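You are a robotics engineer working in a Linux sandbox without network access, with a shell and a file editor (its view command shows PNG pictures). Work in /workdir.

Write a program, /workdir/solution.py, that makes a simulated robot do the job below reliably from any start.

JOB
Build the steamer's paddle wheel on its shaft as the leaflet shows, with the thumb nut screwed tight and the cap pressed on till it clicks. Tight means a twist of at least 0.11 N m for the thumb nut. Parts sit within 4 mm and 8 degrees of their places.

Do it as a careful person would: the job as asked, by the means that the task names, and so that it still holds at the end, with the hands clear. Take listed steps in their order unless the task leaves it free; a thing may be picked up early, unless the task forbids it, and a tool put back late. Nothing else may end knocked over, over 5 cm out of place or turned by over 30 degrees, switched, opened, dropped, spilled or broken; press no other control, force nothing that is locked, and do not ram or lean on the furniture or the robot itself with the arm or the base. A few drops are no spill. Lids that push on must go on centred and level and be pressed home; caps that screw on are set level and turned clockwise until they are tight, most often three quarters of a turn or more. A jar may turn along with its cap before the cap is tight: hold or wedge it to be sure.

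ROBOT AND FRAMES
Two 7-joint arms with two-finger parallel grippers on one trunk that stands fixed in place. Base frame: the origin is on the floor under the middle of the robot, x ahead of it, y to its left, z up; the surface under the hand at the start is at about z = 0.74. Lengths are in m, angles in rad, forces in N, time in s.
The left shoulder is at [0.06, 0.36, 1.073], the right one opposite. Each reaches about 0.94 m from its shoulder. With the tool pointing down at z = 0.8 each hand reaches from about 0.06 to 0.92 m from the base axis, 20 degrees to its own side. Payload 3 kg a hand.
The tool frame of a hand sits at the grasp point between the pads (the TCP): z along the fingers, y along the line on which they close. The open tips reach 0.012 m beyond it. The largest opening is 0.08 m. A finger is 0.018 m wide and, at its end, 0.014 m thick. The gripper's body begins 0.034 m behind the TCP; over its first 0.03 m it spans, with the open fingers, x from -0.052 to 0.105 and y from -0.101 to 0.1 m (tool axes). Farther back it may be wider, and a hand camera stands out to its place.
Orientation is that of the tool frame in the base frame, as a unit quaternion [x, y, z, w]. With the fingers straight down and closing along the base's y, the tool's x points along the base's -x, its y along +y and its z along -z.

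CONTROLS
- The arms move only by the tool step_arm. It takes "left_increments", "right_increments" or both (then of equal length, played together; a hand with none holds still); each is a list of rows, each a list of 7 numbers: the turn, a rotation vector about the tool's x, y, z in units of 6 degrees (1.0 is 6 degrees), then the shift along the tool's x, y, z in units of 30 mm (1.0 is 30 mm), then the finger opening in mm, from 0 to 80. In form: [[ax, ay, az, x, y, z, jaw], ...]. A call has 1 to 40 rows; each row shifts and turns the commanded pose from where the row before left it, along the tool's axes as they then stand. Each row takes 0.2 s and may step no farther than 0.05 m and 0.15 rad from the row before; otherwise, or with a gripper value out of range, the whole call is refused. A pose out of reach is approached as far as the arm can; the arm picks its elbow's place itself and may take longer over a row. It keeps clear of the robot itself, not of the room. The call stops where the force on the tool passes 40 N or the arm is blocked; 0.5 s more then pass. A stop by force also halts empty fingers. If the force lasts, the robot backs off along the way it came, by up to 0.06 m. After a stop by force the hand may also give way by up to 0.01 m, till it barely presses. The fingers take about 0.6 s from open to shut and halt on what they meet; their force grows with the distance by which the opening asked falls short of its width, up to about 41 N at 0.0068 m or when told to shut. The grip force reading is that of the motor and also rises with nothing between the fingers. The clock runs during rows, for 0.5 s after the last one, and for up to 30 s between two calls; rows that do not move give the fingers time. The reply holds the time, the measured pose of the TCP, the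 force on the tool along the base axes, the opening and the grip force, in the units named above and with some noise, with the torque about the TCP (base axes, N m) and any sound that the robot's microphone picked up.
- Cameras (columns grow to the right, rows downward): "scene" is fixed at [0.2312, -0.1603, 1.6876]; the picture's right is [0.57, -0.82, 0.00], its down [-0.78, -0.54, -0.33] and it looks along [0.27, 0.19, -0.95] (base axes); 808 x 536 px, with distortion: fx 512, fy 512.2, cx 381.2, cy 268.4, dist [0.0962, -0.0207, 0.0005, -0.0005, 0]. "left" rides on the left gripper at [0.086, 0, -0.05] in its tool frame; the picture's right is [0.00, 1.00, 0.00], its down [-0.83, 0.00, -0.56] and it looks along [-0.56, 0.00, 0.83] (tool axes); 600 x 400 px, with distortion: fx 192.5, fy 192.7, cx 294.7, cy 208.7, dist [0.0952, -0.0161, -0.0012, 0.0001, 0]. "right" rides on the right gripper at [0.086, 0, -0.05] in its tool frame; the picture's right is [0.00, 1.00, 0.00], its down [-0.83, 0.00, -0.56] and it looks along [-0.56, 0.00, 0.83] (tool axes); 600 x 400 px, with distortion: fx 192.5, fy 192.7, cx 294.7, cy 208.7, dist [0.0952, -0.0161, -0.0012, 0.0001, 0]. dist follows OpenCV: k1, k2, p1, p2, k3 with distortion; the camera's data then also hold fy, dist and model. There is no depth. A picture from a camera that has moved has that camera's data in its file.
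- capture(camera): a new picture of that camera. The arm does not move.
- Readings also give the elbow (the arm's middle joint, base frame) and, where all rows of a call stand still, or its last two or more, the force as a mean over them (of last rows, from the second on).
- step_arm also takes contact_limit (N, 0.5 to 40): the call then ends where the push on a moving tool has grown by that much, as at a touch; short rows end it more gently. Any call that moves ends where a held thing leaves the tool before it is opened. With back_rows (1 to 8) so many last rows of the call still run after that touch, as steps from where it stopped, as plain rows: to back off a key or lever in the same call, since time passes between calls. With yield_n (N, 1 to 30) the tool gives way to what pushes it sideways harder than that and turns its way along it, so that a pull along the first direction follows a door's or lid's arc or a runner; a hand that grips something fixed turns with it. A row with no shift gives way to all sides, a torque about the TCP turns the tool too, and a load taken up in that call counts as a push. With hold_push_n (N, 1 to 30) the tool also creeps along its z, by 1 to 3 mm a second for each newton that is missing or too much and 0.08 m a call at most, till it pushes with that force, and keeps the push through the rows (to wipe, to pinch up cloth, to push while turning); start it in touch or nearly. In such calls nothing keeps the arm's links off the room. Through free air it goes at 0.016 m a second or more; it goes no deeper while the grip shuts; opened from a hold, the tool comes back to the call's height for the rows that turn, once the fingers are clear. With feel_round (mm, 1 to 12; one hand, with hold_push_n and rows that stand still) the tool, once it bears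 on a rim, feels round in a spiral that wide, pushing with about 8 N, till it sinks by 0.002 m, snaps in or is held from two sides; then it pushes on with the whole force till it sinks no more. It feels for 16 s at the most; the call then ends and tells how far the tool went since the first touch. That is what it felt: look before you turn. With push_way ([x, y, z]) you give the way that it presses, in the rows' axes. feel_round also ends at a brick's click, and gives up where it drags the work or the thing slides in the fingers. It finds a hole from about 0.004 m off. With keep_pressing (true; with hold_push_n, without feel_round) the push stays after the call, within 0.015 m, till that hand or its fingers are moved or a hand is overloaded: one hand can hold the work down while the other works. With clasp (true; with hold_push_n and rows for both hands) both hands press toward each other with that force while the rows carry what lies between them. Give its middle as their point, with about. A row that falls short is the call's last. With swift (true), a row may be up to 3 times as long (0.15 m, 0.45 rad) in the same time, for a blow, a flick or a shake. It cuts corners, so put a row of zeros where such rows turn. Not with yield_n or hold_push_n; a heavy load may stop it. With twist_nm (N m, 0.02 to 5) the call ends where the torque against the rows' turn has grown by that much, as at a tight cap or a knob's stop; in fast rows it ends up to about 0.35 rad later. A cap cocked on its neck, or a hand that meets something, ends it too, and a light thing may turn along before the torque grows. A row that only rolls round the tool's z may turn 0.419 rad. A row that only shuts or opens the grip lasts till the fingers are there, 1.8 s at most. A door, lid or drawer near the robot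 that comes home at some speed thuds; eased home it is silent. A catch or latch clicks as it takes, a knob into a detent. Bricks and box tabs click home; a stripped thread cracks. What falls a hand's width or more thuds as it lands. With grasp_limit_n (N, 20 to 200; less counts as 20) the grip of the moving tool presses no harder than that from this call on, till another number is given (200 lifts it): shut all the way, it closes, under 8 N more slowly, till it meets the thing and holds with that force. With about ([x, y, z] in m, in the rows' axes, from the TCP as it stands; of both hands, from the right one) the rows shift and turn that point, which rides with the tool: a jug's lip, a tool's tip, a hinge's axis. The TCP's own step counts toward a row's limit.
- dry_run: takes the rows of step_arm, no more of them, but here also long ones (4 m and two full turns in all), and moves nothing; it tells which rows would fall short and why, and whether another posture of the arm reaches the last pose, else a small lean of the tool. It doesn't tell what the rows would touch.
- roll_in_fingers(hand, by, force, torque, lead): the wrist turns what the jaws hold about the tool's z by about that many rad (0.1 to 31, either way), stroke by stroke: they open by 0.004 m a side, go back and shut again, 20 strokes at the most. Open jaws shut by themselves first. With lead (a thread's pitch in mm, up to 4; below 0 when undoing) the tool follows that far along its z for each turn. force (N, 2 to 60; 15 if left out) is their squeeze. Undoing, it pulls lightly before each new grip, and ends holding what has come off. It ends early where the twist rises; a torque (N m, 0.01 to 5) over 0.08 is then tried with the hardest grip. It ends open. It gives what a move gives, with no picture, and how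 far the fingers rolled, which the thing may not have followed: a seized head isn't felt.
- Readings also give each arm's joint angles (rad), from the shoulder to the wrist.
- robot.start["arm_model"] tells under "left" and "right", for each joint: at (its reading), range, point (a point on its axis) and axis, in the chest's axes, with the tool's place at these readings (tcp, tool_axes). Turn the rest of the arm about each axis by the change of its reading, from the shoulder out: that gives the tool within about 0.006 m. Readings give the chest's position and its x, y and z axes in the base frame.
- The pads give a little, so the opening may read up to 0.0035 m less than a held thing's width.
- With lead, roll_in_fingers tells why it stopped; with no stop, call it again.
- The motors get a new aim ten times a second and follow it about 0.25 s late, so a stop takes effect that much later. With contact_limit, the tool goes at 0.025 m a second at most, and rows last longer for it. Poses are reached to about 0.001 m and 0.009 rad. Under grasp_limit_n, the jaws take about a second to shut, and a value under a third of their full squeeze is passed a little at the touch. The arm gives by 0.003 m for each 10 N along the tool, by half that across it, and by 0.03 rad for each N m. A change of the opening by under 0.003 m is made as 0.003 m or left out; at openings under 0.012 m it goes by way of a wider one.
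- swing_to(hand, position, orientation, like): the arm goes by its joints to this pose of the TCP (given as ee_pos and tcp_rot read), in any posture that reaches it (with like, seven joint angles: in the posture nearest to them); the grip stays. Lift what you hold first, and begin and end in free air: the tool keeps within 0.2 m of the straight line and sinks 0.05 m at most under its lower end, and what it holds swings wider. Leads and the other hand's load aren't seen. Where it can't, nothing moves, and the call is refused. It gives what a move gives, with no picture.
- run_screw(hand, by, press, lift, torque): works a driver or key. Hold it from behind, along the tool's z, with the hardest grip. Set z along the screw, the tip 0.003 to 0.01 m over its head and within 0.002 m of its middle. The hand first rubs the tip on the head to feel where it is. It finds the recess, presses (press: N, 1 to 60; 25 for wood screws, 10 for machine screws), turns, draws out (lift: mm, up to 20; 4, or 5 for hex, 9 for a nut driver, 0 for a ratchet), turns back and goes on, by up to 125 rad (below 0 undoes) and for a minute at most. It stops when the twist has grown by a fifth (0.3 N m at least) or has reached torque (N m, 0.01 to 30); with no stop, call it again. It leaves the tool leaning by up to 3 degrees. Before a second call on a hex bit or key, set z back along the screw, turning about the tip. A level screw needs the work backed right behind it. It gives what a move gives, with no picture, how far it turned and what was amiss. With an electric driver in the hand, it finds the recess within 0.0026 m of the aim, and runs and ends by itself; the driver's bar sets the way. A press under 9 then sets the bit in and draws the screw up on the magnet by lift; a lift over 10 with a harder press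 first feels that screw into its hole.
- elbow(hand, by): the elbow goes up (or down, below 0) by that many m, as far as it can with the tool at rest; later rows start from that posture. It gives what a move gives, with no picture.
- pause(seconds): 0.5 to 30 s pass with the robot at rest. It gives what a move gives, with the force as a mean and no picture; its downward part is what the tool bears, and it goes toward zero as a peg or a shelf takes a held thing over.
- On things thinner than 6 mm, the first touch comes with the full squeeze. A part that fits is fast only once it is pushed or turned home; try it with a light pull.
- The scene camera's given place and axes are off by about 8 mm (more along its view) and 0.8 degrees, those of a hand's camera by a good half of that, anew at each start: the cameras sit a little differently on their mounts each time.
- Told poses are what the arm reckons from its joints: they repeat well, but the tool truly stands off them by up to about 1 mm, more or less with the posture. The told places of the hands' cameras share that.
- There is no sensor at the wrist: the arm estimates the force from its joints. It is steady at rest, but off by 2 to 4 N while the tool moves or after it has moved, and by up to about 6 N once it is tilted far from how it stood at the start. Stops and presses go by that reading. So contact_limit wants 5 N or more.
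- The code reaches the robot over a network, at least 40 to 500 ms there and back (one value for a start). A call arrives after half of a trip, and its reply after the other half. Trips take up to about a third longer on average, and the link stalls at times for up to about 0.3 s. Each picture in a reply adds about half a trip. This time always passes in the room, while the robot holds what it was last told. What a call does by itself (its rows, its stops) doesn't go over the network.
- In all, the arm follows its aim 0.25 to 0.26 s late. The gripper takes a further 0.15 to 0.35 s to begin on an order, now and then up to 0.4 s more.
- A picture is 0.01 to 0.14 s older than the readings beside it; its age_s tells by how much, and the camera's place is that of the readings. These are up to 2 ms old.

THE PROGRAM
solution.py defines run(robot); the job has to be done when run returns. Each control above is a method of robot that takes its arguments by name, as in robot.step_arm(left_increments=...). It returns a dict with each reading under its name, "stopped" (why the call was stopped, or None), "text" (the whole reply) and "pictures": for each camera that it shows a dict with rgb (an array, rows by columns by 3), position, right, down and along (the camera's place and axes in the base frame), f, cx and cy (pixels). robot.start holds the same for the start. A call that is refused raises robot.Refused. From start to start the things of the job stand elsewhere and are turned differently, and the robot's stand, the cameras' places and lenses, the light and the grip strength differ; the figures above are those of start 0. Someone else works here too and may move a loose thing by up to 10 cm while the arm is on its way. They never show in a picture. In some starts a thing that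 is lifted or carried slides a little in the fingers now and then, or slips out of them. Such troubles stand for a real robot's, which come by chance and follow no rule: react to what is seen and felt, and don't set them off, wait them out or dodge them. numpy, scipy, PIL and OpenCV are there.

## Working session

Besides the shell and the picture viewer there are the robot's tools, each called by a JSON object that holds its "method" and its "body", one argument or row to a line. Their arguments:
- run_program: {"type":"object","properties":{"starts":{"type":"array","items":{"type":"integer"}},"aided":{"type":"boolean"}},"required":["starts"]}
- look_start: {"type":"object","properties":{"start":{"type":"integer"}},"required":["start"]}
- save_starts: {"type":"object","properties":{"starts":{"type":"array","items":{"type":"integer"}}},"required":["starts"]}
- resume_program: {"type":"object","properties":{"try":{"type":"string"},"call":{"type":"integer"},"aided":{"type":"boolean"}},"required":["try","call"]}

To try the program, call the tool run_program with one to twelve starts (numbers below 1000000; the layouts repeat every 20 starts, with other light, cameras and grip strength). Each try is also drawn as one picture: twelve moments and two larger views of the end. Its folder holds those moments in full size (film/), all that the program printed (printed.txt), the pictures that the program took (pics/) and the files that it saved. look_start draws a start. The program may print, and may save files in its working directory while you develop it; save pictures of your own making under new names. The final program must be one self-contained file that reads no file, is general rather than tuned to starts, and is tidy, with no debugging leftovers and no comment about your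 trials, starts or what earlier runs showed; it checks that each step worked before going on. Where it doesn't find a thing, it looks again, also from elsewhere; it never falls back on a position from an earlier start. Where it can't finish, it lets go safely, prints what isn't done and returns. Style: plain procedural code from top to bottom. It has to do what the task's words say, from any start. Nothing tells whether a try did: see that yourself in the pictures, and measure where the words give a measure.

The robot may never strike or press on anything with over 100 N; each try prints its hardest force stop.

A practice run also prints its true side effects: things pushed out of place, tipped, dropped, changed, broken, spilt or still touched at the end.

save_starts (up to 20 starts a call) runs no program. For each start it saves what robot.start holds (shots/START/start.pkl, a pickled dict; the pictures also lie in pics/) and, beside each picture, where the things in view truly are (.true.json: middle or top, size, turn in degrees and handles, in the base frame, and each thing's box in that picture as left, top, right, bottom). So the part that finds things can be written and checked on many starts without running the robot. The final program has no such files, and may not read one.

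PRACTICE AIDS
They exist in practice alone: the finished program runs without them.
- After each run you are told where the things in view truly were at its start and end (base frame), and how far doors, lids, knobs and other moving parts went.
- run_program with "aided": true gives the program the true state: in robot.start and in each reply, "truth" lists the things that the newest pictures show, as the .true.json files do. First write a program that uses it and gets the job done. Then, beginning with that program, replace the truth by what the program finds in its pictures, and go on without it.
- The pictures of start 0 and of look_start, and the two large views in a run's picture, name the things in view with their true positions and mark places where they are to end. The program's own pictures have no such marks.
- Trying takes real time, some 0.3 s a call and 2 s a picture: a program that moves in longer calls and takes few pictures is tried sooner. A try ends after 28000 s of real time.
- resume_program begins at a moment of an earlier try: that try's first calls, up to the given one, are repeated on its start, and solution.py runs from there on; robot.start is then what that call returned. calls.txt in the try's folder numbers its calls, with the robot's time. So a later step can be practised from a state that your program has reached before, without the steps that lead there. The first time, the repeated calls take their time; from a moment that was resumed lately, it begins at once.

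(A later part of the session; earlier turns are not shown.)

{"method": "run_program", "body": {
  "starts": [522,523,524,526,527,529,530,531,532,533,534,538],
  "aided": true
}}

```text
start 522: the program ran to its end; ended at 2044 s after 833 calls; force stops 0; side effects: none; picture: runs/033_start522/film.png
truly, at the start (base frame, m): wheel shaft stand middle [0.455, -0.045, 0.827], turned -118.0 degrees; wheel rim middle [0.379, 0.13, 0.758], turned 30.0 degrees; wheel rim middle [0.569, 0.177, 0.758], turned -86.0 degrees; spacer sleeve middle [0.379, -0.166, 0.773], turned -144.0 degrees; paddle board middle [0.37, -0.214, 0.787], turned -96.0 degrees; paddle board middle [0.43, -0.22, 0.787], turned -96.0 degrees; paddle board middle [0.49, -0.227, 0.787], turned -96.0 degrees; paddle board middle [0.549, -0.233, 0.787], turned -96.0 degrees; paddle board middle [0.363, -0.286, 0.787], turned -96.0 degrees; paddle board middle [0.422, -0.292, 0.787], turned -96.0 degrees; paddle board middle [0.482, -0.298, 0.787], turned -96.0 degrees; paddle board middle [0.542, -0.305, 0.787], turned -96.0 degrees; belt pulley middle [0.345, -0.105, 0.755], turned -10.0 degrees; thrust collar middle [0.547, -0.144, 0.754], turned -123.0 degrees; thumb nut middle [0.608, -0.043, 0.756], turned -174.0 degrees; shaft cap middle [0.426, -0.165, 0.757], turned 136.0 degrees
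truly, at the end (base frame, m): wheel shaft stand middle [0.456, -0.042, 0.827], turned 177.0 degrees; wheel rim middle [0.456, -0.042, 0.784], turned -92.0 degrees; wheel rim middle [0.456, -0.042, 0.85], turned -92.0 degrees; spacer sleeve middle [0.456, -0.042, 0.817], turned 155.0 degrees; paddle board middle [0.423, -0.007, 0.811], turned 133.0 degrees; paddle board middle [0.458, 0.006, 0.811], turned 88.0 degrees; paddle board middle [0.491, -0.009, 0.811], turned -137.0 degrees; paddle board middle [0.488, -0.077, 0.811], turned -47.0 degrees; paddle board middle [0.408, -0.04, 0.811], turned 178.0 degrees; paddle board middle [0.504, -0.044, 0.811], turned -3.0 degrees; paddle board middle [0.421, -0.074, 0.811], turned -137.0 degrees; paddle board middle [0.454, -0.09, 0.811], turned -92.0 degrees; belt pulley middle [0.456, -0.042, 0.865], turned 87.0 degrees; thrust collar middle [0.456, -0.042, 0.876], turned -20.0 degrees; thumb nut middle [0.456, -0.042, 0.889], turned -31.0 degrees; shaft cap middle [0.456, -0.042, 0.905], turned 154.0 degrees
#149 DROP paddle 0.07
#151 Setback: the paddle has left the fingers.
#354 Setback: the rim is not where it was.
#478 DROP nut 0.59
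#480 Setback: the nut has left the fingers.
#760 DROP cap -0.20
#763 Setback: the cap has left the fingers.
left 0 ['#833 t2044 step_arm r {} p[455.9 -42.9 978.7] F[ 1.  -0.2 -1.3] Tz-0.08 gap39.7 gf0  hardest press of base, trunk or arm so far: 45 N stops so far: 1', 'The paddle wheel is built.']

start 523: the program did not end by itself; ended at 1287 s after 660 calls; force stops 0; side effects: none; picture: runs/033_start523/film.png
truly, at the start (base frame, m): wheel shaft stand middle [0.569, -0.021, 0.827], turned 83.0 degrees; wheel rim middle [0.547, 0.192, 0.758], turned -90.0 degrees; wheel rim middle [0.701, 0.197, 0.758], turned -6.0 degrees; spacer sleeve middle [0.708, -0.092, 0.773], turned -114.0 degrees; paddle board middle [0.535, -0.226, 0.787], turned -90.0 degrees; paddle board middle [0.595, -0.226, 0.787], turned -90.0 degrees; paddle board middle [0.655, -0.226, 0.787], turned -90.0 degrees; paddle board middle [0.715, -0.226, 0.787], turned -90.0 degrees; paddle board middle [0.535, -0.298, 0.787], turned -90.0 degrees; paddle board middle [0.595, -0.298, 0.787], turned -90.0 degrees; paddle board middle [0.655, -0.298, 0.787], turned -90.0 degrees; paddle board middle [0.715, -0.298, 0.787], turned -90.0 degrees; belt pulley middle [0.739, 0.055, 0.755], turned -14.0 degrees; thrust collar middle [0.751, -0.071, 0.754], turned -29.0 degrees; thumb nut middle [0.652, -0.026, 0.756], turned -105.0 degrees; shaft cap middle [0.503, 0.073, 0.757], turned 127.0 degrees
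truly, at the end (base frame, m): wheel shaft stand middle [0.555, 0.019, 0.827], turned -53.0 degrees; wheel rim middle [0.555, 0.019, 0.784], turned 39.0 degrees; wheel rim middle [0.555, 0.019, 0.85], turned -52.0 degrees; spacer sleeve middle [0.554, 0.019, 0.817], turned 126.0 degrees; paddle board middle [0.585, -0.018, 0.811], turned -51.0 degrees; paddle board middle [0.602, 0.014, 0.811], turned -6.0 degrees; paddle board middle [0.549, -0.029, 0.811], turned -97.0 degrees; paddle board middle [0.517, -0.011, 0.811], turned -141.0 degrees; paddle board middle [0.56, 0.067, 0.811], turned 83.0 degrees; paddle board middle [0.592, 0.049, 0.811], turned 38.0 degrees; paddle board middle [0.525, 0.056, 0.811], turned 129.0 degrees; paddle board middle [0.507, 0.024, 0.811], turned 173.0 degrees; belt pulley middle [0.555, 0.019, 0.865], turned -143.0 degrees; thumb nut middle [0.652, -0.026, 0.756], turned -105.0 degrees; shaft cap middle [0.503, 0.073, 0.757], turned 127.0 degrees; paddle wheel work board middle [0.615, -0.036, 0.751], turned -90.0 degrees
#39 DROP rim -0.03
#42 Setback: the rim has left the fingers.
#241 DROP paddle 0.66
#243 Setback: the paddle has left the fingers.
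#470 DROP pulley -0.02
#472 Setback: the pulley has left the fingers.
#513 Setback: the fingers did not come round the pulley.
#596 DROP collar 0.84
#598 Setback: the collar has left the fingers.

start 524: the program ran to its end; ended at 2160 s after 854 calls; force stops 0; side effects: none; picture: runs/033_start524/film.png
truly, at the start (base frame, m): wheel shaft stand middle [0.743, -0.043, 0.827], turned 11.0 degrees; wheel rim middle [0.553, 0.188, 0.758], turned -91.0 degrees; wheel rim middle [0.735, 0.171, 0.758], turned 86.0 degrees; spacer sleeve middle [0.542, -0.133, 0.773], turned -124.0 degrees; paddle board middle [0.534, -0.23, 0.787], turned -91.0 degrees; paddle board middle [0.594, -0.231, 0.787], turned -91.0 degrees; paddle board middle [0.654, -0.232, 0.787], turned -91.0 degrees; paddle board middle [0.714, -0.233, 0.787], turned -91.0 degrees; paddle board middle [0.533, -0.302, 0.787], turned -91.0 degrees; paddle board middle [0.593, -0.303, 0.787], turned -91.0 degrees; paddle board middle [0.653, -0.304, 0.787], turned -91.0 degrees; paddle board middle [0.713, -0.305, 0.787], turned -91.0 degrees; belt pulley middle [0.503, 0.063, 0.755], turned -132.0 degrees; thrust collar middle [0.641, 0.043, 0.754], turned 148.0 degrees; thumb nut middle [0.593, 0.029, 0.756], turned -74.0 degrees; shaft cap middle [0.751, -0.267, 0.757], turned -20.0 degrees
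truly, at the end (base frame, m): wheel shaft stand middle [0.742, -0.044, 0.827], turned 176.0 degrees; wheel rim middle [0.742, -0.044, 0.85], turned -95.0 degrees; wheel rim middle [0.742, -0.044, 0.784], turned -95.0 degrees; spacer sleeve middle [0.742, -0.044, 0.817], turned 67.0 degrees; paddle board middle [0.711, -0.008, 0.811], turned 130.0 degrees; paddle board middle [0.738, -0.092, 0.811], turned -95.0 degrees; paddle board middle [0.773, -0.081, 0.811], turned -50.0 degrees; paddle board middle [0.746, 0.004, 0.811], turned 85.0 degrees; paddle board middle [0.694, -0.04, 0.811], turned 175.0 degrees; paddle board middle [0.706, -0.075, 0.811], turned -140.0 degrees; paddle board middle [0.79, -0.048, 0.811], turned -5.0 degrees; paddle board middle [0.779, -0.013, 0.811], turned 40.0 degrees; belt pulley middle [0.742, -0.044, 0.865], turned -94.0 degrees; thrust collar middle [0.742, -0.044, 0.876], turned 123.0 degrees; thumb nut middle [0.742, -0.044, 0.889], turned -31.0 degrees; shaft cap middle [0.742, -0.044, 0.905], turned 50.0 degrees
#308 Setback: the pulley is not where it was.
#353 DROP pulley 0.43
#355 Setback: the pulley has left the fingers.
#549 DROP collar 0.41
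#551 Setback: the collar has left the fingers.
#747 DROP nut 0.15
#749 Setback: the nut has left the fingers.
left 0 ["#844 t2143 step_arm r {'contact_limit': 8} p[ 594.  -131.1  892.5] F[-0.8  1.2  0.8] Tz0.12 gap40.0 gf0 ", 'The paddle wheel is built.']

start 526: the program ran to its end; ended at 1785 s after 828 calls; force stops 0; side effects: none; picture: runs/033_start526/film.png
truly, at the start (base frame, m): wheel shaft stand middle [0.638, 0.085, 0.827], turned -88.0 degrees; wheel rim middle [0.602, 0.252, 0.758], turned -94.0 degrees; wheel rim middle [0.763, 0.216, 0.758], turned -88.0 degrees; spacer sleeve middle [0.773, 0.1, 0.773], turned -59.0 degrees; paddle board middle [0.563, -0.164, 0.787], turned -94.0 degrees; paddle board middle [0.623, -0.168, 0.787], turned -94.0 degrees; paddle board middle [0.683, -0.172, 0.787], turned -94.0 degrees; paddle board middle [0.743, -0.176, 0.787], turned -94.0 degrees; paddle board middle [0.558, -0.236, 0.787], turned -94.0 degrees; paddle board middle [0.618, -0.24, 0.787], turned -94.0 degrees; paddle board middle [0.678, -0.244, 0.787], turned -94.0 degrees; paddle board middle [0.738, -0.248, 0.787], turned -94.0 degrees; belt pulley middle [0.785, -0.075, 0.755], turned 8.0 degrees; thrust collar middle [0.73, -0.091, 0.754], turned -147.0 degrees; thumb nut middle [0.548, -0.006, 0.756], turned 31.0 degrees; shaft cap middle [0.623, -0.012, 0.757], turned -65.0 degrees
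truly, at the end (base frame, m): wheel shaft stand middle [0.639, 0.085, 0.827], turned 69.0 degrees; wheel rim middle [0.639, 0.085, 0.784], turned -19.0 degrees; wheel rim middle [0.639, 0.085, 0.85], turned -19.0 degrees; spacer sleeve middle [0.639, 0.085, 0.817], turned 127.0 degrees; paddle board middle [0.593, 0.101, 0.811], turned 161.0 degrees; paddle board middle [0.659, 0.042, 0.811], turned -64.0 degrees; paddle board middle [0.682, 0.106, 0.811], turned 25.0 degrees; paddle board middle [0.618, 0.128, 0.811], turned 116.0 degrees; paddle board middle [0.595, 0.064, 0.811], turned -154.0 degrees; paddle board middle [0.684, 0.069, 0.811], turned -20.0 degrees; paddle board middle [0.623, 0.04, 0.811], turned -110.0 degrees; paddle board middle [0.654, 0.13, 0.811], turned 71.0 degrees; belt pulley middle [0.639, 0.085, 0.865], turned 69.0 degrees; thrust collar middle [0.639, 0.085, 0.876], turned -153.0 degrees; thumb nut middle [0.639, 0.085, 0.889], turned -111.0 degrees; shaft cap middle [0.639, 0.085, 0.905], turned -122.0 degrees
#39 DROP rim -0.20
#42 Setback: the rim has left the fingers.
#108 DROP sleeve -0.04
#111 Setback: the sleeve has left the fingers.
#224 DROP paddle 0.83
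#226 Setback: the paddle has left the fingers.
#484 DROP top rim -0.16
#487 Setback: the rim has left the fingers.
#561 DROP pulley -0.18
#564 Setback: the pulley has left the fingers.
#653 DROP nut 0.32
#655 Setback: the nut has left the fingers.
#758 DROP cap 0.58
#760 Setback: the cap has left the fingers.
left 0 ["#818 t1770 step_arm l {'contact_limit': 8} p[664.  174.6 892.6] F[-0.6 -1.2 -0.8] Tz0.22 gap40.1 gf0 ", 'The paddle wheel is built.']

start 527: the program ran to its end; ended at 1728 s after 780 calls; force stops 0; side effects: none; picture: runs/033_start527/film.png
truly, at the start (base frame, m): wheel shaft stand middle [0.462, 0.002, 0.827], turned 10.0 degrees; wheel rim middle [0.503, 0.247, 0.758], turned -90.0 degrees; wheel rim middle [0.647, 0.239, 0.758], turned -80.0 degrees; spacer sleeve middle [0.571, 0.068, 0.773], turned 3.0 degrees; paddle board middle [0.49, -0.171, 0.787], turned -90.0 degrees; paddle board middle [0.55, -0.171, 0.787], turned -90.0 degrees; paddle board middle [0.61, -0.171, 0.787], turned -90.0 degrees; paddle board middle [0.67, -0.171, 0.787], turned -90.0 degrees; paddle board middle [0.49, -0.243, 0.787], turned -90.0 degrees; paddle board middle [0.55, -0.243, 0.787], turned -90.0 degrees; paddle board middle [0.61, -0.243, 0.787], turned -90.0 degrees; paddle board middle [0.67, -0.243, 0.787], turned -90.0 degrees; belt pulley middle [0.557, 0.012, 0.755], turned -179.0 degrees; thrust collar middle [0.625, -0.09, 0.754], turned -134.0 degrees; thumb nut middle [0.507, -0.095, 0.756], turned 161.0 degrees; shaft cap middle [0.475, 0.153, 0.757], turned -29.0 degrees
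truly, at the end (base frame, m): wheel shaft stand middle [0.459, 0.095, 0.827], turned -72.0 degrees; wheel rim middle [0.459, 0.095, 0.784], turned -162.0 degrees; wheel rim middle [0.459, 0.095, 0.85], turned -162.0 degrees; spacer sleeve middle [0.459, 0.094, 0.817], turned -91.0 degrees; paddle board middle [0.444, 0.14, 0.811], turned 108.0 degrees; paddle board middle [0.502, 0.073, 0.811], turned -27.0 degrees; paddle board middle [0.416, 0.116, 0.811], turned 153.0 degrees; paddle board middle [0.504, 0.11, 0.811], turned 18.0 degrees; paddle board middle [0.413, 0.08, 0.811], turned -162.0 degrees; paddle board middle [0.474, 0.049, 0.811], turned -72.0 degrees; paddle board middle [0.437, 0.052, 0.811], turned -117.0 degrees; paddle board middle [0.48, 0.137, 0.811], turned -117.0 degrees; belt pulley middle [0.459, 0.095, 0.865], turned 17.0 degrees; thrust collar middle [0.512, 0.034, 0.754], turned -134.0 degrees; thumb nut middle [0.507, -0.095, 0.756], turned 161.0 degrees; paddle wheel work board middle [0.571, 0.019, 0.751], turned -90.0 degrees
#81 Setback: the paddle has left the fingers.
#290 Setback: the paddle is not in the fingers.
#398 Setback: the paddle is not seen on the wheel.
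#491 DROP top rim -0.05
#494 Setback: the rim has left the fingers.
#580 DROP pulley 0.63
#583 Setback: the pulley has left the fingers.
#650 DROP collar 0.56
#652 Setback: the collar has left the fingers.
left 3 ['Stopped: the collar is nowhere to be seen.', 'Not fitted: collar, nut, cap.']

start 529: the program ran to its end; ended at 1250 s after 578 calls; force stops 0; side effects: none; picture: runs/033_start529/film.png
truly, at the start (base frame, m): wheel shaft stand middle [0.501, 0.01, 0.827], turned 26.0 degrees; wheel rim middle [0.497, 0.231, 0.758], turned -71.0 degrees; wheel rim middle [0.706, 0.238, 0.758], turned -166.0 degrees; spacer sleeve middle [0.526, 0.11, 0.773], turned 128.0 degrees; paddle board middle [0.531, -0.193, 0.787], turned -91.0 degrees; paddle board middle [0.591, -0.194, 0.787], turned -91.0 degrees; paddle board middle [0.651, -0.195, 0.787], turned -91.0 degrees; paddle board middle [0.711, -0.195, 0.787], turned -91.0 degrees; paddle board middle [0.53, -0.265, 0.787], turned -91.0 degrees; paddle board middle [0.59, -0.266, 0.787], turned -91.0 degrees; paddle board middle [0.65, -0.267, 0.787], turned -91.0 degrees; paddle board middle [0.71, -0.267, 0.787], turned -91.0 degrees; belt pulley middle [0.619, 0.051, 0.755], turned -85.0 degrees; thrust collar middle [0.498, -0.089, 0.754], turned 31.0 degrees; thumb nut middle [0.599, -0.032, 0.756], turned -89.0 degrees; shaft cap middle [0.672, -0.062, 0.757], turned -4.0 degrees
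truly, at the end (base frame, m): wheel shaft stand middle [0.502, 0.01, 0.827], turned -64.0 degrees; wheel rim middle [0.502, 0.01, 0.784], turned -155.0 degrees; wheel rim middle [0.706, 0.238, 0.758], turned -166.0 degrees; spacer sleeve middle [0.501, 0.01, 0.817], turned 31.0 degrees; paddle board middle [0.547, -0.006, 0.811], turned -21.0 degrees; paddle board middle [0.457, 0.026, 0.811], turned 160.0 degrees; paddle board middle [0.522, -0.033, 0.811], turned -65.0 degrees; paddle board middle [0.641, -0.041, 0.751], turned 24.0 degrees; paddle board middle [0.481, 0.054, 0.811], turned 114.0 degrees; paddle board middle [0.518, 0.055, 0.811], turned 70.0 degrees; paddle board middle [0.459, -0.01, 0.811], turned -154.0 degrees; paddle board middle [0.485, -0.035, 0.811], turned -110.0 degrees; belt pulley middle [0.619, 0.051, 0.755], turned -85.0 degrees; thrust collar middle [0.498, -0.089, 0.754], turned 31.0 degrees; thumb nut middle [0.6, -0.032, 0.756], turned -89.0 degrees; shaft cap middle [0.67, -0.041, 0.757], turned 6.0 degrees
#113 DROP paddle 0.03
#115 Setback: the paddle has left the fingers.
#315 Setback: the fingers did not come round the paddle.
#360 Setback: the fingers did not come round the paddle.
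#405 Setback: the fingers did not come round the paddle.
#450 Setback: the fingers did not come round the paddle.
#495 Setback: the fingers did not come round the paddle.
#540 Setback: the fingers did not come round the paddle.
left 6 ['Stopped: there is no room to take the paddle.', 'Not fitted: paddle, top rim, pulley, collar, nut, cap.']

start 530: the program ran to its end; ended at 1359 s after 597 calls; force stops 0; side effects: none; picture: runs/033_start530/film.png
truly, at the start (base frame, m): wheel shaft stand middle [0.707, -0.039, 0.827], turned -153.0 degrees; wheel rim middle [0.623, 0.214, 0.758], turned -95.0 degrees; wheel rim middle [0.766, 0.192, 0.758], turned -85.0 degrees; spacer sleeve middle [0.776, -0.143, 0.773], turned 36.0 degrees; paddle board middle [0.571, -0.201, 0.787], turned -95.0 degrees; paddle board middle [0.631, -0.207, 0.787], turned -95.0 degrees; paddle board middle [0.691, -0.213, 0.787], turned -95.0 degrees; paddle board middle [0.75, -0.218, 0.787], turned -95.0 degrees; paddle board middle [0.564, -0.273, 0.787], turned -95.0 degrees; paddle board middle [0.624, -0.279, 0.787], turned -95.0 degrees; paddle board middle [0.684, -0.284, 0.787], turned -95.0 degrees; paddle board middle [0.744, -0.29, 0.787], turned -95.0 degrees; belt pulley middle [0.562, 0.003, 0.755], turned -140.0 degrees; thrust collar middle [0.68, 0.082, 0.754], turned -37.0 degrees; thumb nut middle [0.553, 0.069, 0.756], turned -119.0 degrees; shaft cap middle [0.672, -0.156, 0.757], turned -38.0 degrees
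truly, at the end (base frame, m): wheel shaft stand middle [0.723, -0.029, 0.827], turned 57.0 degrees; wheel rim middle [0.723, -0.029, 0.85], turned -122.0 degrees; wheel rim middle [0.723, -0.029, 0.784], turned 148.0 degrees; spacer sleeve middle [0.723, -0.03, 0.817], turned 108.0 degrees; paddle board middle [0.734, -0.076, 0.811], turned -77.0 degrees; paddle board middle [0.763, -0.055, 0.811], turned -32.0 degrees; paddle board middle [0.676, -0.04, 0.811], turned -167.0 degrees; paddle board middle [0.712, 0.017, 0.811], turned 103.0 degrees; paddle board middle [0.697, -0.07, 0.811], turned -122.0 degrees; paddle board middle [0.77, -0.019, 0.811], turned 13.0 degrees; paddle board middle [0.748, 0.011, 0.811], turned 58.0 degrees; paddle board middle [0.682, -0.004, 0.811], turned 148.0 degrees; belt pulley middle [0.723, -0.029, 0.865], turned 147.0 degrees; thrust collar middle [0.723, -0.029, 0.876], turned -80.0 degrees; thumb nut middle [0.723, -0.029, 0.889], turned -152.0 degrees; shaft cap middle [0.723, -0.029, 0.905], turned -40.0 degrees
#148 DROP paddle 0.51
#150 Setback: the paddle has left the fingers.
#394 DROP pulley 0.17
#396 Setback: the pulley has left the fingers.
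#475 DROP collar -0.00
#477 Setback: the collar has left the fingers.
left 0 ['== saved 15 at call 595 t1357', 'The paddle wheel is built.']

start 531: the program ran to its end; ended at 1171 s after 464 calls; force stops 0; side effects: none; picture: runs/033_start531/film.png
truly, at the start (base frame, m): wheel shaft stand middle [0.507, 0.0, 0.827], turned -62.0 degrees; wheel rim middle [0.437, 0.179, 0.758], turned -11.0 degrees; wheel rim middle [0.641, 0.234, 0.758], turned -80.0 degrees; spacer sleeve middle [0.692, -0.065, 0.773], turned 31.0 degrees; paddle board middle [0.485, -0.176, 0.787], turned -90.0 degrees; paddle board middle [0.545, -0.176, 0.787], turned -90.0 degrees; paddle board middle [0.605, -0.176, 0.787], turned -90.0 degrees; paddle board middle [0.665, -0.176, 0.787], turned -90.0 degrees; paddle board middle [0.485, -0.248, 0.787], turned -90.0 degrees; paddle board middle [0.545, -0.248, 0.787], turned -90.0 degrees; paddle board middle [0.605, -0.248, 0.787], turned -90.0 degrees; paddle board middle [0.665, -0.248, 0.787], turned -90.0 degrees; belt pulley middle [0.654, 0.029, 0.755], turned -43.0 degrees; thrust collar middle [0.668, 0.096, 0.754], turned -163.0 degrees; thumb nut middle [0.599, -0.046, 0.756], turned -36.0 degrees; shaft cap middle [0.712, 0.041, 0.757], turned -133.0 degrees
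truly, at the end (base frame, m): wheel shaft stand middle [0.508, 0.001, 0.827], turned -152.0 degrees; wheel rim middle [0.508, 0.001, 0.784], turned -151.0 degrees; wheel rim middle [0.561, 0.085, 0.803], turned -80.0 degrees; spacer sleeve middle [0.508, 0.001, 0.817], turned -60.0 degrees; paddle board middle [0.545, 0.005, 0.811], turned 4.0 degrees; paddle board middle [0.485, 0.043, 0.811], turned 118.0 degrees; paddle board middle [0.52, 0.047, 0.811], turned 74.0 degrees; paddle board middle [0.466, -0.022, 0.811], turned -152.0 degrees; paddle board middle [0.552, -0.017, 0.811], turned -16.0 degrees; paddle board middle [0.462, 0.014, 0.811], turned 163.0 degrees; paddle board middle [0.531, -0.041, 0.811], turned -61.0 degrees; paddle board middle [0.494, -0.045, 0.811], turned -106.0 degrees; belt pulley middle [0.654, 0.029, 0.755], turned -43.0 degrees; thrust collar middle [0.668, 0.096, 0.754], turned -163.0 degrees; thumb nut middle [0.599, -0.046, 0.756], turned -36.0 degrees; shaft cap middle [0.712, 0.041, 0.757], turned -133.0 degrees
#39 Setback: the rim has left the fingers.
#324 DROP top rim 0.60
#326 Setback: the rim has left the fingers.
left 5 ['Stopped: the rim is nowhere to be seen.', 'Not fitted: top rim, pulley, collar, nut, cap.']

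start 532: the program did not end by itself; ended at 1543 s after 649 calls; force stops 0; side effects: none; picture: runs/033_start532/film.png
truly, at the start (base frame, m): wheel shaft stand middle [0.638, 0.055, 0.827], turned -90.0 degrees; wheel rim middle [0.432, 0.093, 0.758], turned -173.0 degrees; wheel rim middle [0.462, 0.27, 0.758], turned 163.0 degrees; spacer sleeve middle [0.655, -0.024, 0.773], turned -69.0 degrees; paddle board middle [0.435, -0.126, 0.787], turned -90.0 degrees; paddle board middle [0.495, -0.126, 0.787], turned -90.0 degrees; paddle board middle [0.555, -0.126, 0.787], turned -90.0 degrees; paddle board middle [0.615, -0.126, 0.787], turned -90.0 degrees; paddle board middle [0.435, -0.198, 0.787], turned -90.0 degrees; paddle board middle [0.495, -0.198, 0.787], turned -90.0 degrees; paddle board middle [0.555, -0.198, 0.787], turned -90.0 degrees; paddle board middle [0.615, -0.198, 0.787], turned -90.0 degrees; belt pulley middle [0.391, -0.024, 0.755], turned 18.0 degrees; thrust collar middle [0.4, -0.127, 0.754], turned 49.0 degrees; thumb nut middle [0.655, 0.141, 0.756], turned -77.0 degrees; shaft cap middle [0.547, -0.037, 0.757], turned -142.0 degrees
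truly, at the end (base frame, m): wheel shaft stand middle [0.449, 0.072, 0.827], turned 121.0 degrees; wheel rim middle [0.449, 0.073, 0.784], turned 31.0 degrees; wheel rim middle [0.449, 0.072, 0.85], turned 121.0 degrees; paddle board middle [0.474, 0.032, 0.811], turned -59.0 degrees; paddle board middle [0.408, 0.048, 0.811], turned -149.0 degrees; paddle board middle [0.403, 0.084, 0.811], turned 166.0 degrees; paddle board middle [0.461, 0.119, 0.811], turned 76.0 degrees; paddle board middle [0.438, 0.026, 0.811], turned -104.0 degrees; paddle board middle [0.496, 0.061, 0.811], turned -14.0 degrees; paddle board middle [0.49, 0.097, 0.811], turned 31.0 degrees; paddle board middle [0.425, 0.114, 0.811], turned 121.0 degrees; belt pulley middle [0.449, 0.072, 0.865], turned -59.0 degrees; thumb nut middle [0.449, 0.072, 0.889], turned -60.0 degrees; shaft cap middle [0.66, -0.386, 0.748], turned -102.0 degrees; paddle wheel work board middle [0.515, 0.064, 0.751], turned -90.0 degrees; paddle wheel leaflet middle [0.833, 0.004, 0.873], turned -84.0 degrees
#218 DROP paddle 0.04
#221 Setback: the paddle has left the fingers.
#381 DROP pulley 0.26
#383 Setback: the pulley has left the fingers.
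#482 DROP nut 0.16
#484 Setback: the nut has left the fingers.
#585 DROP cap 0.70
#587 Setback: the cap has left the fingers.

start 533: the program ran to its end; ended at 1281 s after 617 calls; force stops 0; side effects: none; picture: runs/033_start533/film.png
truly, at the start (base frame, m): wheel shaft stand middle [0.647, -0.004, 0.827], turned -87.0 degrees; wheel rim middle [0.553, 0.219, 0.758], turned -87.0 degrees; wheel rim middle [0.728, 0.211, 0.758], turned -169.0 degrees; spacer sleeve middle [0.721, 0.024, 0.773], turned 107.0 degrees; paddle board middle [0.561, -0.199, 0.787], turned -87.0 degrees; paddle board middle [0.621, -0.196, 0.787], turned -87.0 degrees; paddle board middle [0.681, -0.193, 0.787], turned -87.0 degrees; paddle board middle [0.741, -0.19, 0.787], turned -87.0 degrees; paddle board middle [0.565, -0.271, 0.787], turned -87.0 degrees; paddle board middle [0.625, -0.268, 0.787], turned -87.0 degrees; paddle board middle [0.685, -0.265, 0.787], turned -87.0 degrees; paddle board middle [0.744, -0.262, 0.787], turned -87.0 degrees; belt pulley middle [0.51, -0.036, 0.755], turned -75.0 degrees; thrust collar middle [0.75, 0.073, 0.754], turned -116.0 degrees; thumb nut middle [0.725, -0.066, 0.756], turned -172.0 degrees; shaft cap middle [0.514, -0.18, 0.757], turned 86.0 degrees
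truly, at the end (base frame, m): wheel shaft stand middle [0.647, -0.003, 0.827], turned 121.0 degrees; wheel rim middle [0.647, -0.003, 0.85], turned -148.0 degrees; wheel rim middle [0.647, -0.003, 0.784], turned 32.0 degrees; spacer sleeve middle [0.647, -0.003, 0.817], turned -135.0 degrees; paddle board middle [0.636, -0.05, 0.811], turned -103.0 degrees; paddle board middle [0.673, -0.044, 0.811], turned -59.0 degrees; paddle board middle [0.688, 0.022, 0.811], turned 32.0 degrees; paddle board middle [0.622, 0.037, 0.811], turned 122.0 degrees; paddle board middle [0.607, -0.029, 0.811], turned -148.0 degrees; paddle board middle [0.694, -0.014, 0.811], turned -13.0 degrees; paddle board middle [0.658, 0.044, 0.811], turned 77.0 degrees; paddle board middle [0.601, 0.007, 0.811], turned 166.0 degrees; belt pulley middle [0.647, -0.003, 0.865], turned -58.0 degrees; thrust collar middle [0.647, -0.003, 0.876], turned -159.0 degrees; thumb nut middle [0.647, -0.003, 0.889], turned 174.0 degrees; shaft cap middle [0.647, -0.003, 0.905], turned 170.0 degrees
#78 DROP sleeve 0.18
#80 Setback: the sleeve has left the fingers.
#344 DROP paddle 0.98
#346 Setback: the paddle has left the fingers.
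left 0 ["#607 t1265 step_arm r {'contact_limit': 8} p[584.8  64.1 892.9] F[-0.1 -0.9  1.1] Tz0.16 gap39.7 gf0 ", 'The paddle wheel is built.']

start 534: the program did not end by itself; ended at 30 s after 28 calls; force stops 0; side effects: none; picture: runs/033_start534/film.png
truly, at the start (base frame, m): wheel shaft stand middle [0.579, 0.117, 0.827], turned 172.0 degrees; wheel rim middle [0.519, 0.29, 0.758], turned -93.0 degrees; wheel rim middle [0.663, 0.275, 0.758], turned -83.0 degrees; spacer sleeve middle [0.671, 0.074, 0.773], turned 78.0 degrees; paddle board middle [0.488, -0.127, 0.787], turned -93.0 degrees; paddle board middle [0.548, -0.13, 0.787], turned -93.0 degrees; paddle board middle [0.608, -0.133, 0.787], turned -93.0 degrees; paddle board middle [0.668, -0.135, 0.787], turned -93.0 degrees; paddle board middle [0.485, -0.199, 0.787], turned -93.0 degrees; paddle board middle [0.545, -0.202, 0.787], turned -93.0 degrees; paddle board middle [0.605, -0.205, 0.787], turned -93.0 degrees; paddle board middle [0.665, -0.207, 0.787], turned -93.0 degrees; belt pulley middle [0.456, 0.087, 0.755], turned -109.0 degrees; thrust collar middle [0.571, -0.016, 0.754], turned 98.0 degrees; thumb nut middle [0.477, 0.173, 0.756], turned 6.0 degrees; shaft cap middle [0.446, -0.144, 0.757], turned 18.0 degrees
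truly, at the end (base frame, m): wheel shaft stand middle [0.579, 0.117, 0.827], turned 172.0 degrees; wheel rim middle [0.519, 0.29, 0.758], turned -93.0 degrees; wheel rim middle [0.663, 0.275, 0.758], turned -83.0 degrees; spacer sleeve middle [0.671, 0.074, 0.773], turned 78.0 degrees; paddle board middle [0.488, -0.127, 0.787], turned -93.0 degrees; paddle board middle [0.548, -0.13, 0.787], turned -93.0 degrees; paddle board middle [0.608, -0.133, 0.787], turned -93.0 degrees; paddle board middle [0.668, -0.135, 0.787], turned -93.0 degrees; paddle board middle [0.485, -0.199, 0.787], turned -93.0 degrees; paddle board middle [0.545, -0.202, 0.787], turned -93.0 degrees; paddle board middle [0.605, -0.205, 0.787], turned -93.0 degrees; paddle board middle [0.665, -0.207, 0.787], turned -93.0 degrees; belt pulley middle [0.456, 0.087, 0.755], turned -109.0 degrees; thrust collar middle [0.571, -0.016, 0.754], turned 98.0 degrees; thumb nut middle [0.477, 0.173, 0.756], turned 6.0 degrees; shaft cap middle [0.446, -0.144, 0.757], turned 18.0 degrees

start 538: the program ran to its end; ended at 671 s after 332 calls; force stops 0; side effects: none; picture: runs/033_start538/film.png
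truly, at the start (base frame, m): wheel shaft stand middle [0.655, -0.096, 0.827], turned 27.0 degrees; wheel rim middle [0.535, 0.179, 0.758], turned -84.0 degrees; wheel rim middle [0.679, 0.186, 0.758], turned -74.0 degrees; spacer sleeve middle [0.536, -0.028, 0.773], turned -177.0 degrees; paddle board middle [0.565, -0.238, 0.787], turned -84.0 degrees; paddle board middle [0.625, -0.232, 0.787], turned -84.0 degrees; paddle board middle [0.684, -0.226, 0.787], turned -84.0 degrees; paddle board middle [0.744, -0.22, 0.787], turned -84.0 degrees; paddle board middle [0.572, -0.31, 0.787], turned -84.0 degrees; paddle board middle [0.632, -0.304, 0.787], turned -84.0 degrees; paddle board middle [0.692, -0.298, 0.787], turned -84.0 degrees; paddle board middle [0.751, -0.292, 0.787], turned -84.0 degrees; belt pulley middle [0.752, 0.061, 0.755], turned 66.0 degrees; thrust collar middle [0.688, 0.021, 0.754], turned 118.0 degrees; thumb nut middle [0.519, -0.08, 0.756], turned 177.0 degrees; shaft cap middle [0.596, -0.19, 0.757], turned -179.0 degrees
truly, at the end (base frame, m): wheel shaft stand middle [0.657, -0.096, 0.827], turned -63.0 degrees; wheel rim middle [0.534, 0.179, 0.758], turned -84.0 degrees; wheel rim middle [0.657, -0.096, 0.784], turned -153.0 degrees; spacer sleeve middle [0.658, -0.096, 0.817], turned 105.0 degrees; paddle board middle [0.703, -0.111, 0.811], turned -18.0 degrees; paddle board middle [0.679, -0.139, 0.811], turned -62.0 degrees; paddle board middle [0.613, -0.114, 0.811], turned -153.0 degrees; paddle board middle [0.67, -0.185, 0.751], turned -90.0 degrees; paddle board middle [0.635, -0.054, 0.811], turned 117.0 degrees; paddle board middle [0.671, -0.051, 0.811], turned 73.0 degrees; paddle board middle [0.611, -0.082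, 0.811], turned 163.0 degrees; paddle board middle [0.642, -0.142, 0.811], turned -108.0 degrees; belt pulley middle [0.752, 0.061, 0.755], turned 66.0 degrees; thrust collar middle [0.688, 0.021, 0.754], turned 118.0 degrees; thumb nut middle [0.519, -0.08, 0.756], turned 177.0 degrees; shaft cap middle [0.596, -0.19, 0.757], turned -179.0 degrees
#39 Setback: the rim has left the fingers.
#194 DROP paddle 0.49
#196 Setback: the paddle has left the fingers.
left 6 ['Stopped: there is no room to take the paddle.', 'Not fitted: paddle, top rim, pulley, collar, nut, cap.']
```

```bash
free -m; cat /sys/fs/cgroup/memory.max /sys/fs/cgroup/memory.peak /sys/fs/cgroup/memory.events 2>/dev/null; dmesg 2>/dev/null | tail -5; cd /workdir/runs; for s in 523 532 534; do echo == $s; ls -la --time-style=full-iso 033_start$s | grep -v state_ ; tail -3 033_start$s/printed.txt; tail -3 033_start$s/calls.txt; tail -4 033_start$s/log.txt | cut -c1-200; done; ps aux | head -20; df -h /workdir
```

```text
               total        used        free      shared  buff/cache   available
Mem:            3984         355        3607          13         251        3628
Swap:              0           0           0
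== 523
total 2896
drwxr-xr-x   4 agent agent    4096 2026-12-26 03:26:43.231170365 +0000 .
drwxr-xr-x 122 agent agent    4096 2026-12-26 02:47:47.691058712 +0000 ..
-rw-r--r--   1 agent agent   13655 1970-01-01 00:00:00.000000000 +0000 calls.txt
drwxr-xr-x   2 agent agent    4096 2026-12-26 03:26:42.135170313 +0000 film
-rw-r--r--   1 agent agent 1551009 1970-01-01 00:00:00.000000000 +0000 film.png
-rw-r--r--   1 agent agent  405562 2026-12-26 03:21:29.555155370 +0000 fits.pkl
-rw-r--r--   1 agent agent   62988 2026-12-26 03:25:24.107882931 +0000 hunts.pkl
-rw-r--r--   1 agent agent   41405 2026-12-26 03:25:24.083166582 +0000 log.txt
drwxr-xr-x   2 agent agent   12288 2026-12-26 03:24:47.920488718 +0000 pics
-rw-r--r--   1 agent agent     327 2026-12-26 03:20:23.971122253 +0000 printed.txt
-rw-r--r--   1 agent agent   94180 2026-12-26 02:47:47.283753746 +0000 solution.py
-rw-r--r--   1 agent agent   53334 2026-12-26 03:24:47.999164856 +0000 views.pkl
#513 Setback: the fingers did not come round the pulley.
#596 DROP collar 0.84
#598 Setback: the collar has left the fingers.
658 1281.9 s swing_to
659 1286.8 s step_arm
660 1286.9 s capture
#657 t1279 step_arm r {} p[ 626.4 -121.2  943.9] F[-0.8  2.  -1. ] Tz-0.01 gap80.1 gf0  hardest press of base, trunk or arm so far: 44 N stops so far: 1
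#658 t1282 swing_to r {} p[614.2 -92.7 943.4] F[-0.3  3.  -1. ] Tz0.07 gap80.1 gf0  hardest press of base, trunk or arm so far: 44 N stops so far: 1
#659 t1287 step_arm r {'contact_limit': 12} p[613.2 -91.7 834.9] F[-0.7  4.1  1.2] Tz-0.12 gap80.1 gf0  hardest press of base, trunk or arm so far: 44 N stops so far: 1
  hunted collar [ 610.5 -111.3  759. ] [639.3 -97.8 792.7] 96.7 [18.  34.3] truth off [-68.3 107.8  83.3] tilt 3
== 532
total 2876
drwxr-xr-x   4 agent agent    4096 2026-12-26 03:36:49.867199366 +0000 .
drwxr-xr-x 122 agent agent    4096 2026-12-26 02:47:47.691058712 +0000 ..
-rw-r--r--   1 agent agent   13477 1970-01-01 00:00:00.000000000 +0000 calls.txt
drwxr-xr-x   2 agent agent    4096 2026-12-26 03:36:44.935199131 +0000 film
-rw-r--r--   1 agent agent 1575025 1970-01-01 00:00:00.000000000 +0000 film.png
-rw-r--r--   1 agent agent  354356 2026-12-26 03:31:18.947183546 +0000 fits.pkl
-rw-r--r--   1 agent agent   51311 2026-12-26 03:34:53.971259342 +0000 hunts.pkl
-rw-r--r--   1 agent agent   28197 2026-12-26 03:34:53.957111571 +0000 log.txt
drwxr-xr-x   2 agent agent   12288 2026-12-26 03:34:23.043699357 +0000 pics
-rw-r--r--   1 agent agent     264 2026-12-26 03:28:29.178122627 +0000 printed.txt
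-rw-r--r--   1 agent agent   94180 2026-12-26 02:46:44.716160863 +0000 solution.py
-rw-r--r--   1 agent agent   52639 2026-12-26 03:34:23.085911490 +0000 views.pkl
#484 Setback: the nut has left the fingers.
#585 DROP cap 0.70
#587 Setback: the cap has left the fingers.
647 1537.3 s swing_to
648 1542.3 s step_arm
649 1542.5 s capture
#640 t1522 step_arm l {'contact_limit': 12} p[652.9  98.4 838.5] F[ 0.7 -1.5  0.5] Tz0.13 gap79.9 gf0 
#644 t1533 step_arm l {'contact_limit': 12} p[684.5 110.3 837.4] F[1.4 0.8 0.9] Tz0.21 gap79.9 gf0 
#648 t1542 step_arm l {'contact_limit': 12} p[665.2 128.1 837.7] F[0.  1.  2.2] Tz0.02 gap79.9 gf0 
  hunted cap [666.6 110.2 759. ] [698.7 139.2 760.9] 77.9 [21. 14.] truth off [ -38.7 -525.2  -12.9] tilt 90
== 534
total 1140
drwxr-xr-x   4 agent agent    4096 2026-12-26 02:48:13.099059926 +0000 .
drwxr-xr-x 122 agent agent    4096 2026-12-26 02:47:47.691058712 +0000 ..
-rw-r--r--   1 agent agent     506 1970-01-01 00:00:00.000000000 +0000 calls.txt
drwxr-xr-x   2 agent agent    4096 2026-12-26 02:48:13.035059923 +0000 film
-rw-r--r--   1 agent agent 1037113 1970-01-01 00:00:00.000000000 +0000 film.png
-rw-r--r--   1 agent agent    1675 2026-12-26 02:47:20.093887840 +0000 fits.pkl
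-rw-r--r--   1 agent agent    1015 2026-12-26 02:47:52.231058929 +0000 log.txt
drwxr-xr-x   2 agent agent    4096 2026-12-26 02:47:53.460267210 +0000 pics
-rw-r--r--   1 agent agent       0 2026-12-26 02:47:12.694743314 +0000 printed.txt
-rw-r--r--   1 agent agent   94180 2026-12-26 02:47:12.096837934 +0000 solution.py
-rw-r--r--   1 agent agent    2930 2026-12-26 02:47:53.508125161 +0000 views.pkl
26 29.4 s swing_to
27 30.1 s step_arm
28 30.2 s capture
#19 t20 step_arm r {'contact_limit': 12} p[ 370.  -480.  1050.9] F[ 1.8  1.6 -1.5] Tz-0.05 gap79.9 gf0 
#21 t24 step_arm l {'contact_limit': 12} p[628.3 225.1 954.1] F[ 1.3 -1.3  1. ] Tz-0.22 gap79.9 gf0 
#24 t27 step_arm l {'contact_limit': 12} p[562.9 164.1 944.4] F[1.4 0.1 1.9] Tz-0.09 gap79.9 gf0 
#27 t30 step_arm l {'contact_limit': 12} p[590.5 240.2 952.6] F[0.8 0.7 0. ] Tz-0.12 gap79.9 gf0 
USER       PID %CPU %MEM    VSZ   RSS TTY      STAT START   TIME COMMAND
root         1  0.3  0.3  66100 13896 ?        S<Ll Dec25   2:17 /process_api --firecracker-init --addr 0.0.0.0:2024 --max-ws-buffer-size 32768 --block-local-connections --log-vsock-port 5002 --control-vsock-port 5001 --listen-vsock-port 2024 --tcp-readiness-only --auth-required
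root         2  0.0  0.0      0     0 ?        S    Dec25   0:00 [kthreadd]
root         3  0.0  0.0      0     0 ?        S    Dec25   0:00 [pool_workqueue_release]
root         4  0.0  0.0      0     0 ?        I<   Dec25   0:00 [kworker/R-rcu_gp]
root         5  0.0  0.0      0     0 ?        I<   Dec25   0:00 [kworker/R-sync_wq]
root         6  0.0  0.0      0     0 ?        I<   Dec25   0:00 [kworker/R-kvfree_rcu_reclaim]
root         7  0.0  0.0      0     0 ?        I<   Dec25   0:00 [kworker/R-slub_flushwq]
root         8  0.0  0.0      0     0 ?        I<   Dec25   0:00 [kworker/R-netns]
root        10  0.0  0.0      0     0 ?        I<   Dec25   0:00 [kworker/0:0H-kblockd]
root        13  0.0  0.0      0     0 ?        I<   Dec25   0:00 [kworker/R-mm_percpu_wq]
root        14  0.0  0.0      0     0 ?        S    Dec25   0:00 [ksoftirqd/0]
root        15  0.0  0.0      0     0 ?        I    Dec25   0:08 [rcu_preempt]
root        16  0.0  0.0      0     0 ?        S    Dec25   0:00 [rcu_exp_par_gp_kthread_worker/0]
root        17  0.0  0.0      0     0 ?        S    Dec25   0:00 [rcu_exp_gp_kthread_worker]
root        18  0.0  0.0      0     0 ?        S    Dec25   0:00 [migration/0]
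root        19  0.0  0.0      0     0 ?        I<   Dec25   0:00 [kworker/R-vmap_drain]
root        20  0.0  0.0      0     0 ?        I<   Dec25   0:00 [kworker/R-vmap_drain_helpers]
root        21  0.0  0.0      0     0 ?        S    Dec25   0:00 [cpuhp/0]
root        22  0.0  0.0      0     0 ?        S    Dec25   0:00 [cpuhp/1]
Filesystem      Size  Used Avail Use% Mounted on
/dev/vda        252G  5.0G   77G   7% /
```

```bash
cd /workdir/runs; grep -c "hardest press" 03[13]_*/log.txt | grep -v ":0"; for s in 522 523; do echo == $s; grep -m1 -B7 -A3 "hardest press" 033_start$s/log.txt | cut -c1-330; done; grep -l "hardest press" */log.txt
```

```text
033_start522/log.txt:216
033_start523/log.txt:116
== 522
#543 t1137 step_arm r {'contact_limit': 12} p[446.4   3.6 940.9] F[ 0.7 -0.6 -1.4] Tz-0.03 gap21.8 gf0 
#545 t1142 step_arm r {'contact_limit': 8} p[447.    4.3 896.4] F[ 0.5  0.2 -0.2] Tz0.08 gap21.8 gf0 
  TRUTH #553 paddle at [378.  47. 811.] off [-1.1 -1.6 -1.9] tilt 180
  grasp nut right 21.8 True 26 [526.1  -8.9 768.4   2.9 -10.5  30.9]
#555 t1163 step_arm r {'contact_limit': 12} p[518.1 -13.7 818. ] F[ 0.   0.3 -0.2] Tz0.00 gap38.6 gf0 
#557 t1165 step_arm r {'contact_limit': 8} p[521.3 -10.9 785.2] F[ 0.6  0.3 -0.3] Tz0.07 gap38.6 gf0 
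#558 t1166 step_arm r {'contact_limit': 8} p[524.5  -9.2 767.2] F[ 0.5  0.4 -0.2] Tz-0.08 gap38.6 gf0 
#559 t1169 step_arm r {'contact_limit': 5} p[528.2  -4.8 768.7] F[ 0.1  0.  -0.9] Tz-0.07 gap38.6 gf0 stopped in row 8 (right hand): the arm was blocked (forearm on something ou the right forearm leant on something, up to 45 N hardest press of base, trunk or arm so far: 45 N stops so far: 1
#560 t1170 step_arm r {} p[527.6  -5.6 768.4] F[ 0.4  0.4 -0.7] Tz-0.11 gap38.6 gf0  the right forearm leant on something, up to 10 N hardest press of base, trunk or arm so far: 45 N stops so far: 1
#562 t1171 step_arm r {} p[527.8  -5.6 768.5] F[ 0.4  0.3 -0.6] Tz-0.11 gap25.0 gf26  hardest press of base, trunk or arm so far: 45 N stops so far: 1
#563 t1173 step_arm r {} p[528.   -5.8 780. ] F[-0.3  0.1 -1.4] Tz-0.18 gap25.0 gf26  hardest press of base, trunk or arm so far: 45 N stops so far: 1
== 523
#497 t884 step_arm l {'contact_limit': 12} p[737.3  41.4 836.3] F[-1.6  0.4 -0.8] Tz0.02 gap79.6 gf0 
#501 t895 step_arm l {'contact_limit': 12} p[757.2  73.3 835.3] F[-0.3 -0.2  1.1] Tz0.12 gap79.6 gf0 
#505 t903 step_arm l {'contact_limit': 12} p[742.9  78.8 836.3] F[-1.1 -1.6  1. ] Tz0.09 gap79.6 gf0 
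  hunted pulley [744.   59.7 759. ] [743.9  60.9 756.1] 1.1 [101.2  98. ] truth off [-0.9  0.1 -1.1] tilt 0
  grasp pulley left 2.5 False 44 [ 743.9   60.8  767.2   26.5    2.5 -167.1]
#509 t924 step_arm l {'contact_limit': 12} p[744.6  60.7 817.4] F[ 0.2 -0.4  0.1] Tz0.41 gap55.4 gf0 
#511 t926 step_arm l {'contact_limit': 8} p[745.4  59.  792.6] F[-0.8  0.3 -1.1] Tz-0.18 gap55.4 gf0  the left forearm leant on something, up to 24 N
#512 t927 step_arm l {'contact_limit': 8} p[747.1  58.  793.3] F[-1.3  0.5 -1.3] Tz-0.02 gap55.4 gf0 stopped in row 3 (left hand): the arm was blocked (forearm on something out the left forearm leant on something, up to 45 N hardest press of base, trunk or arm so far: 44 N stops so far: 1
#513 t929 step_arm l {} p[746.7  58.5 841.5] F[-1.2  0.3 -2.2] Tz-0.20 gap55.4 gf0  the left forearm leant on something, up to 6 N hardest press of base, trunk or arm so far: 44 N stops so far: 1
Setback: the fingers did not come round the pulley.
== saved sb513 at call 513 t929
033_start522/log.txt
033_start523/log.txt
```

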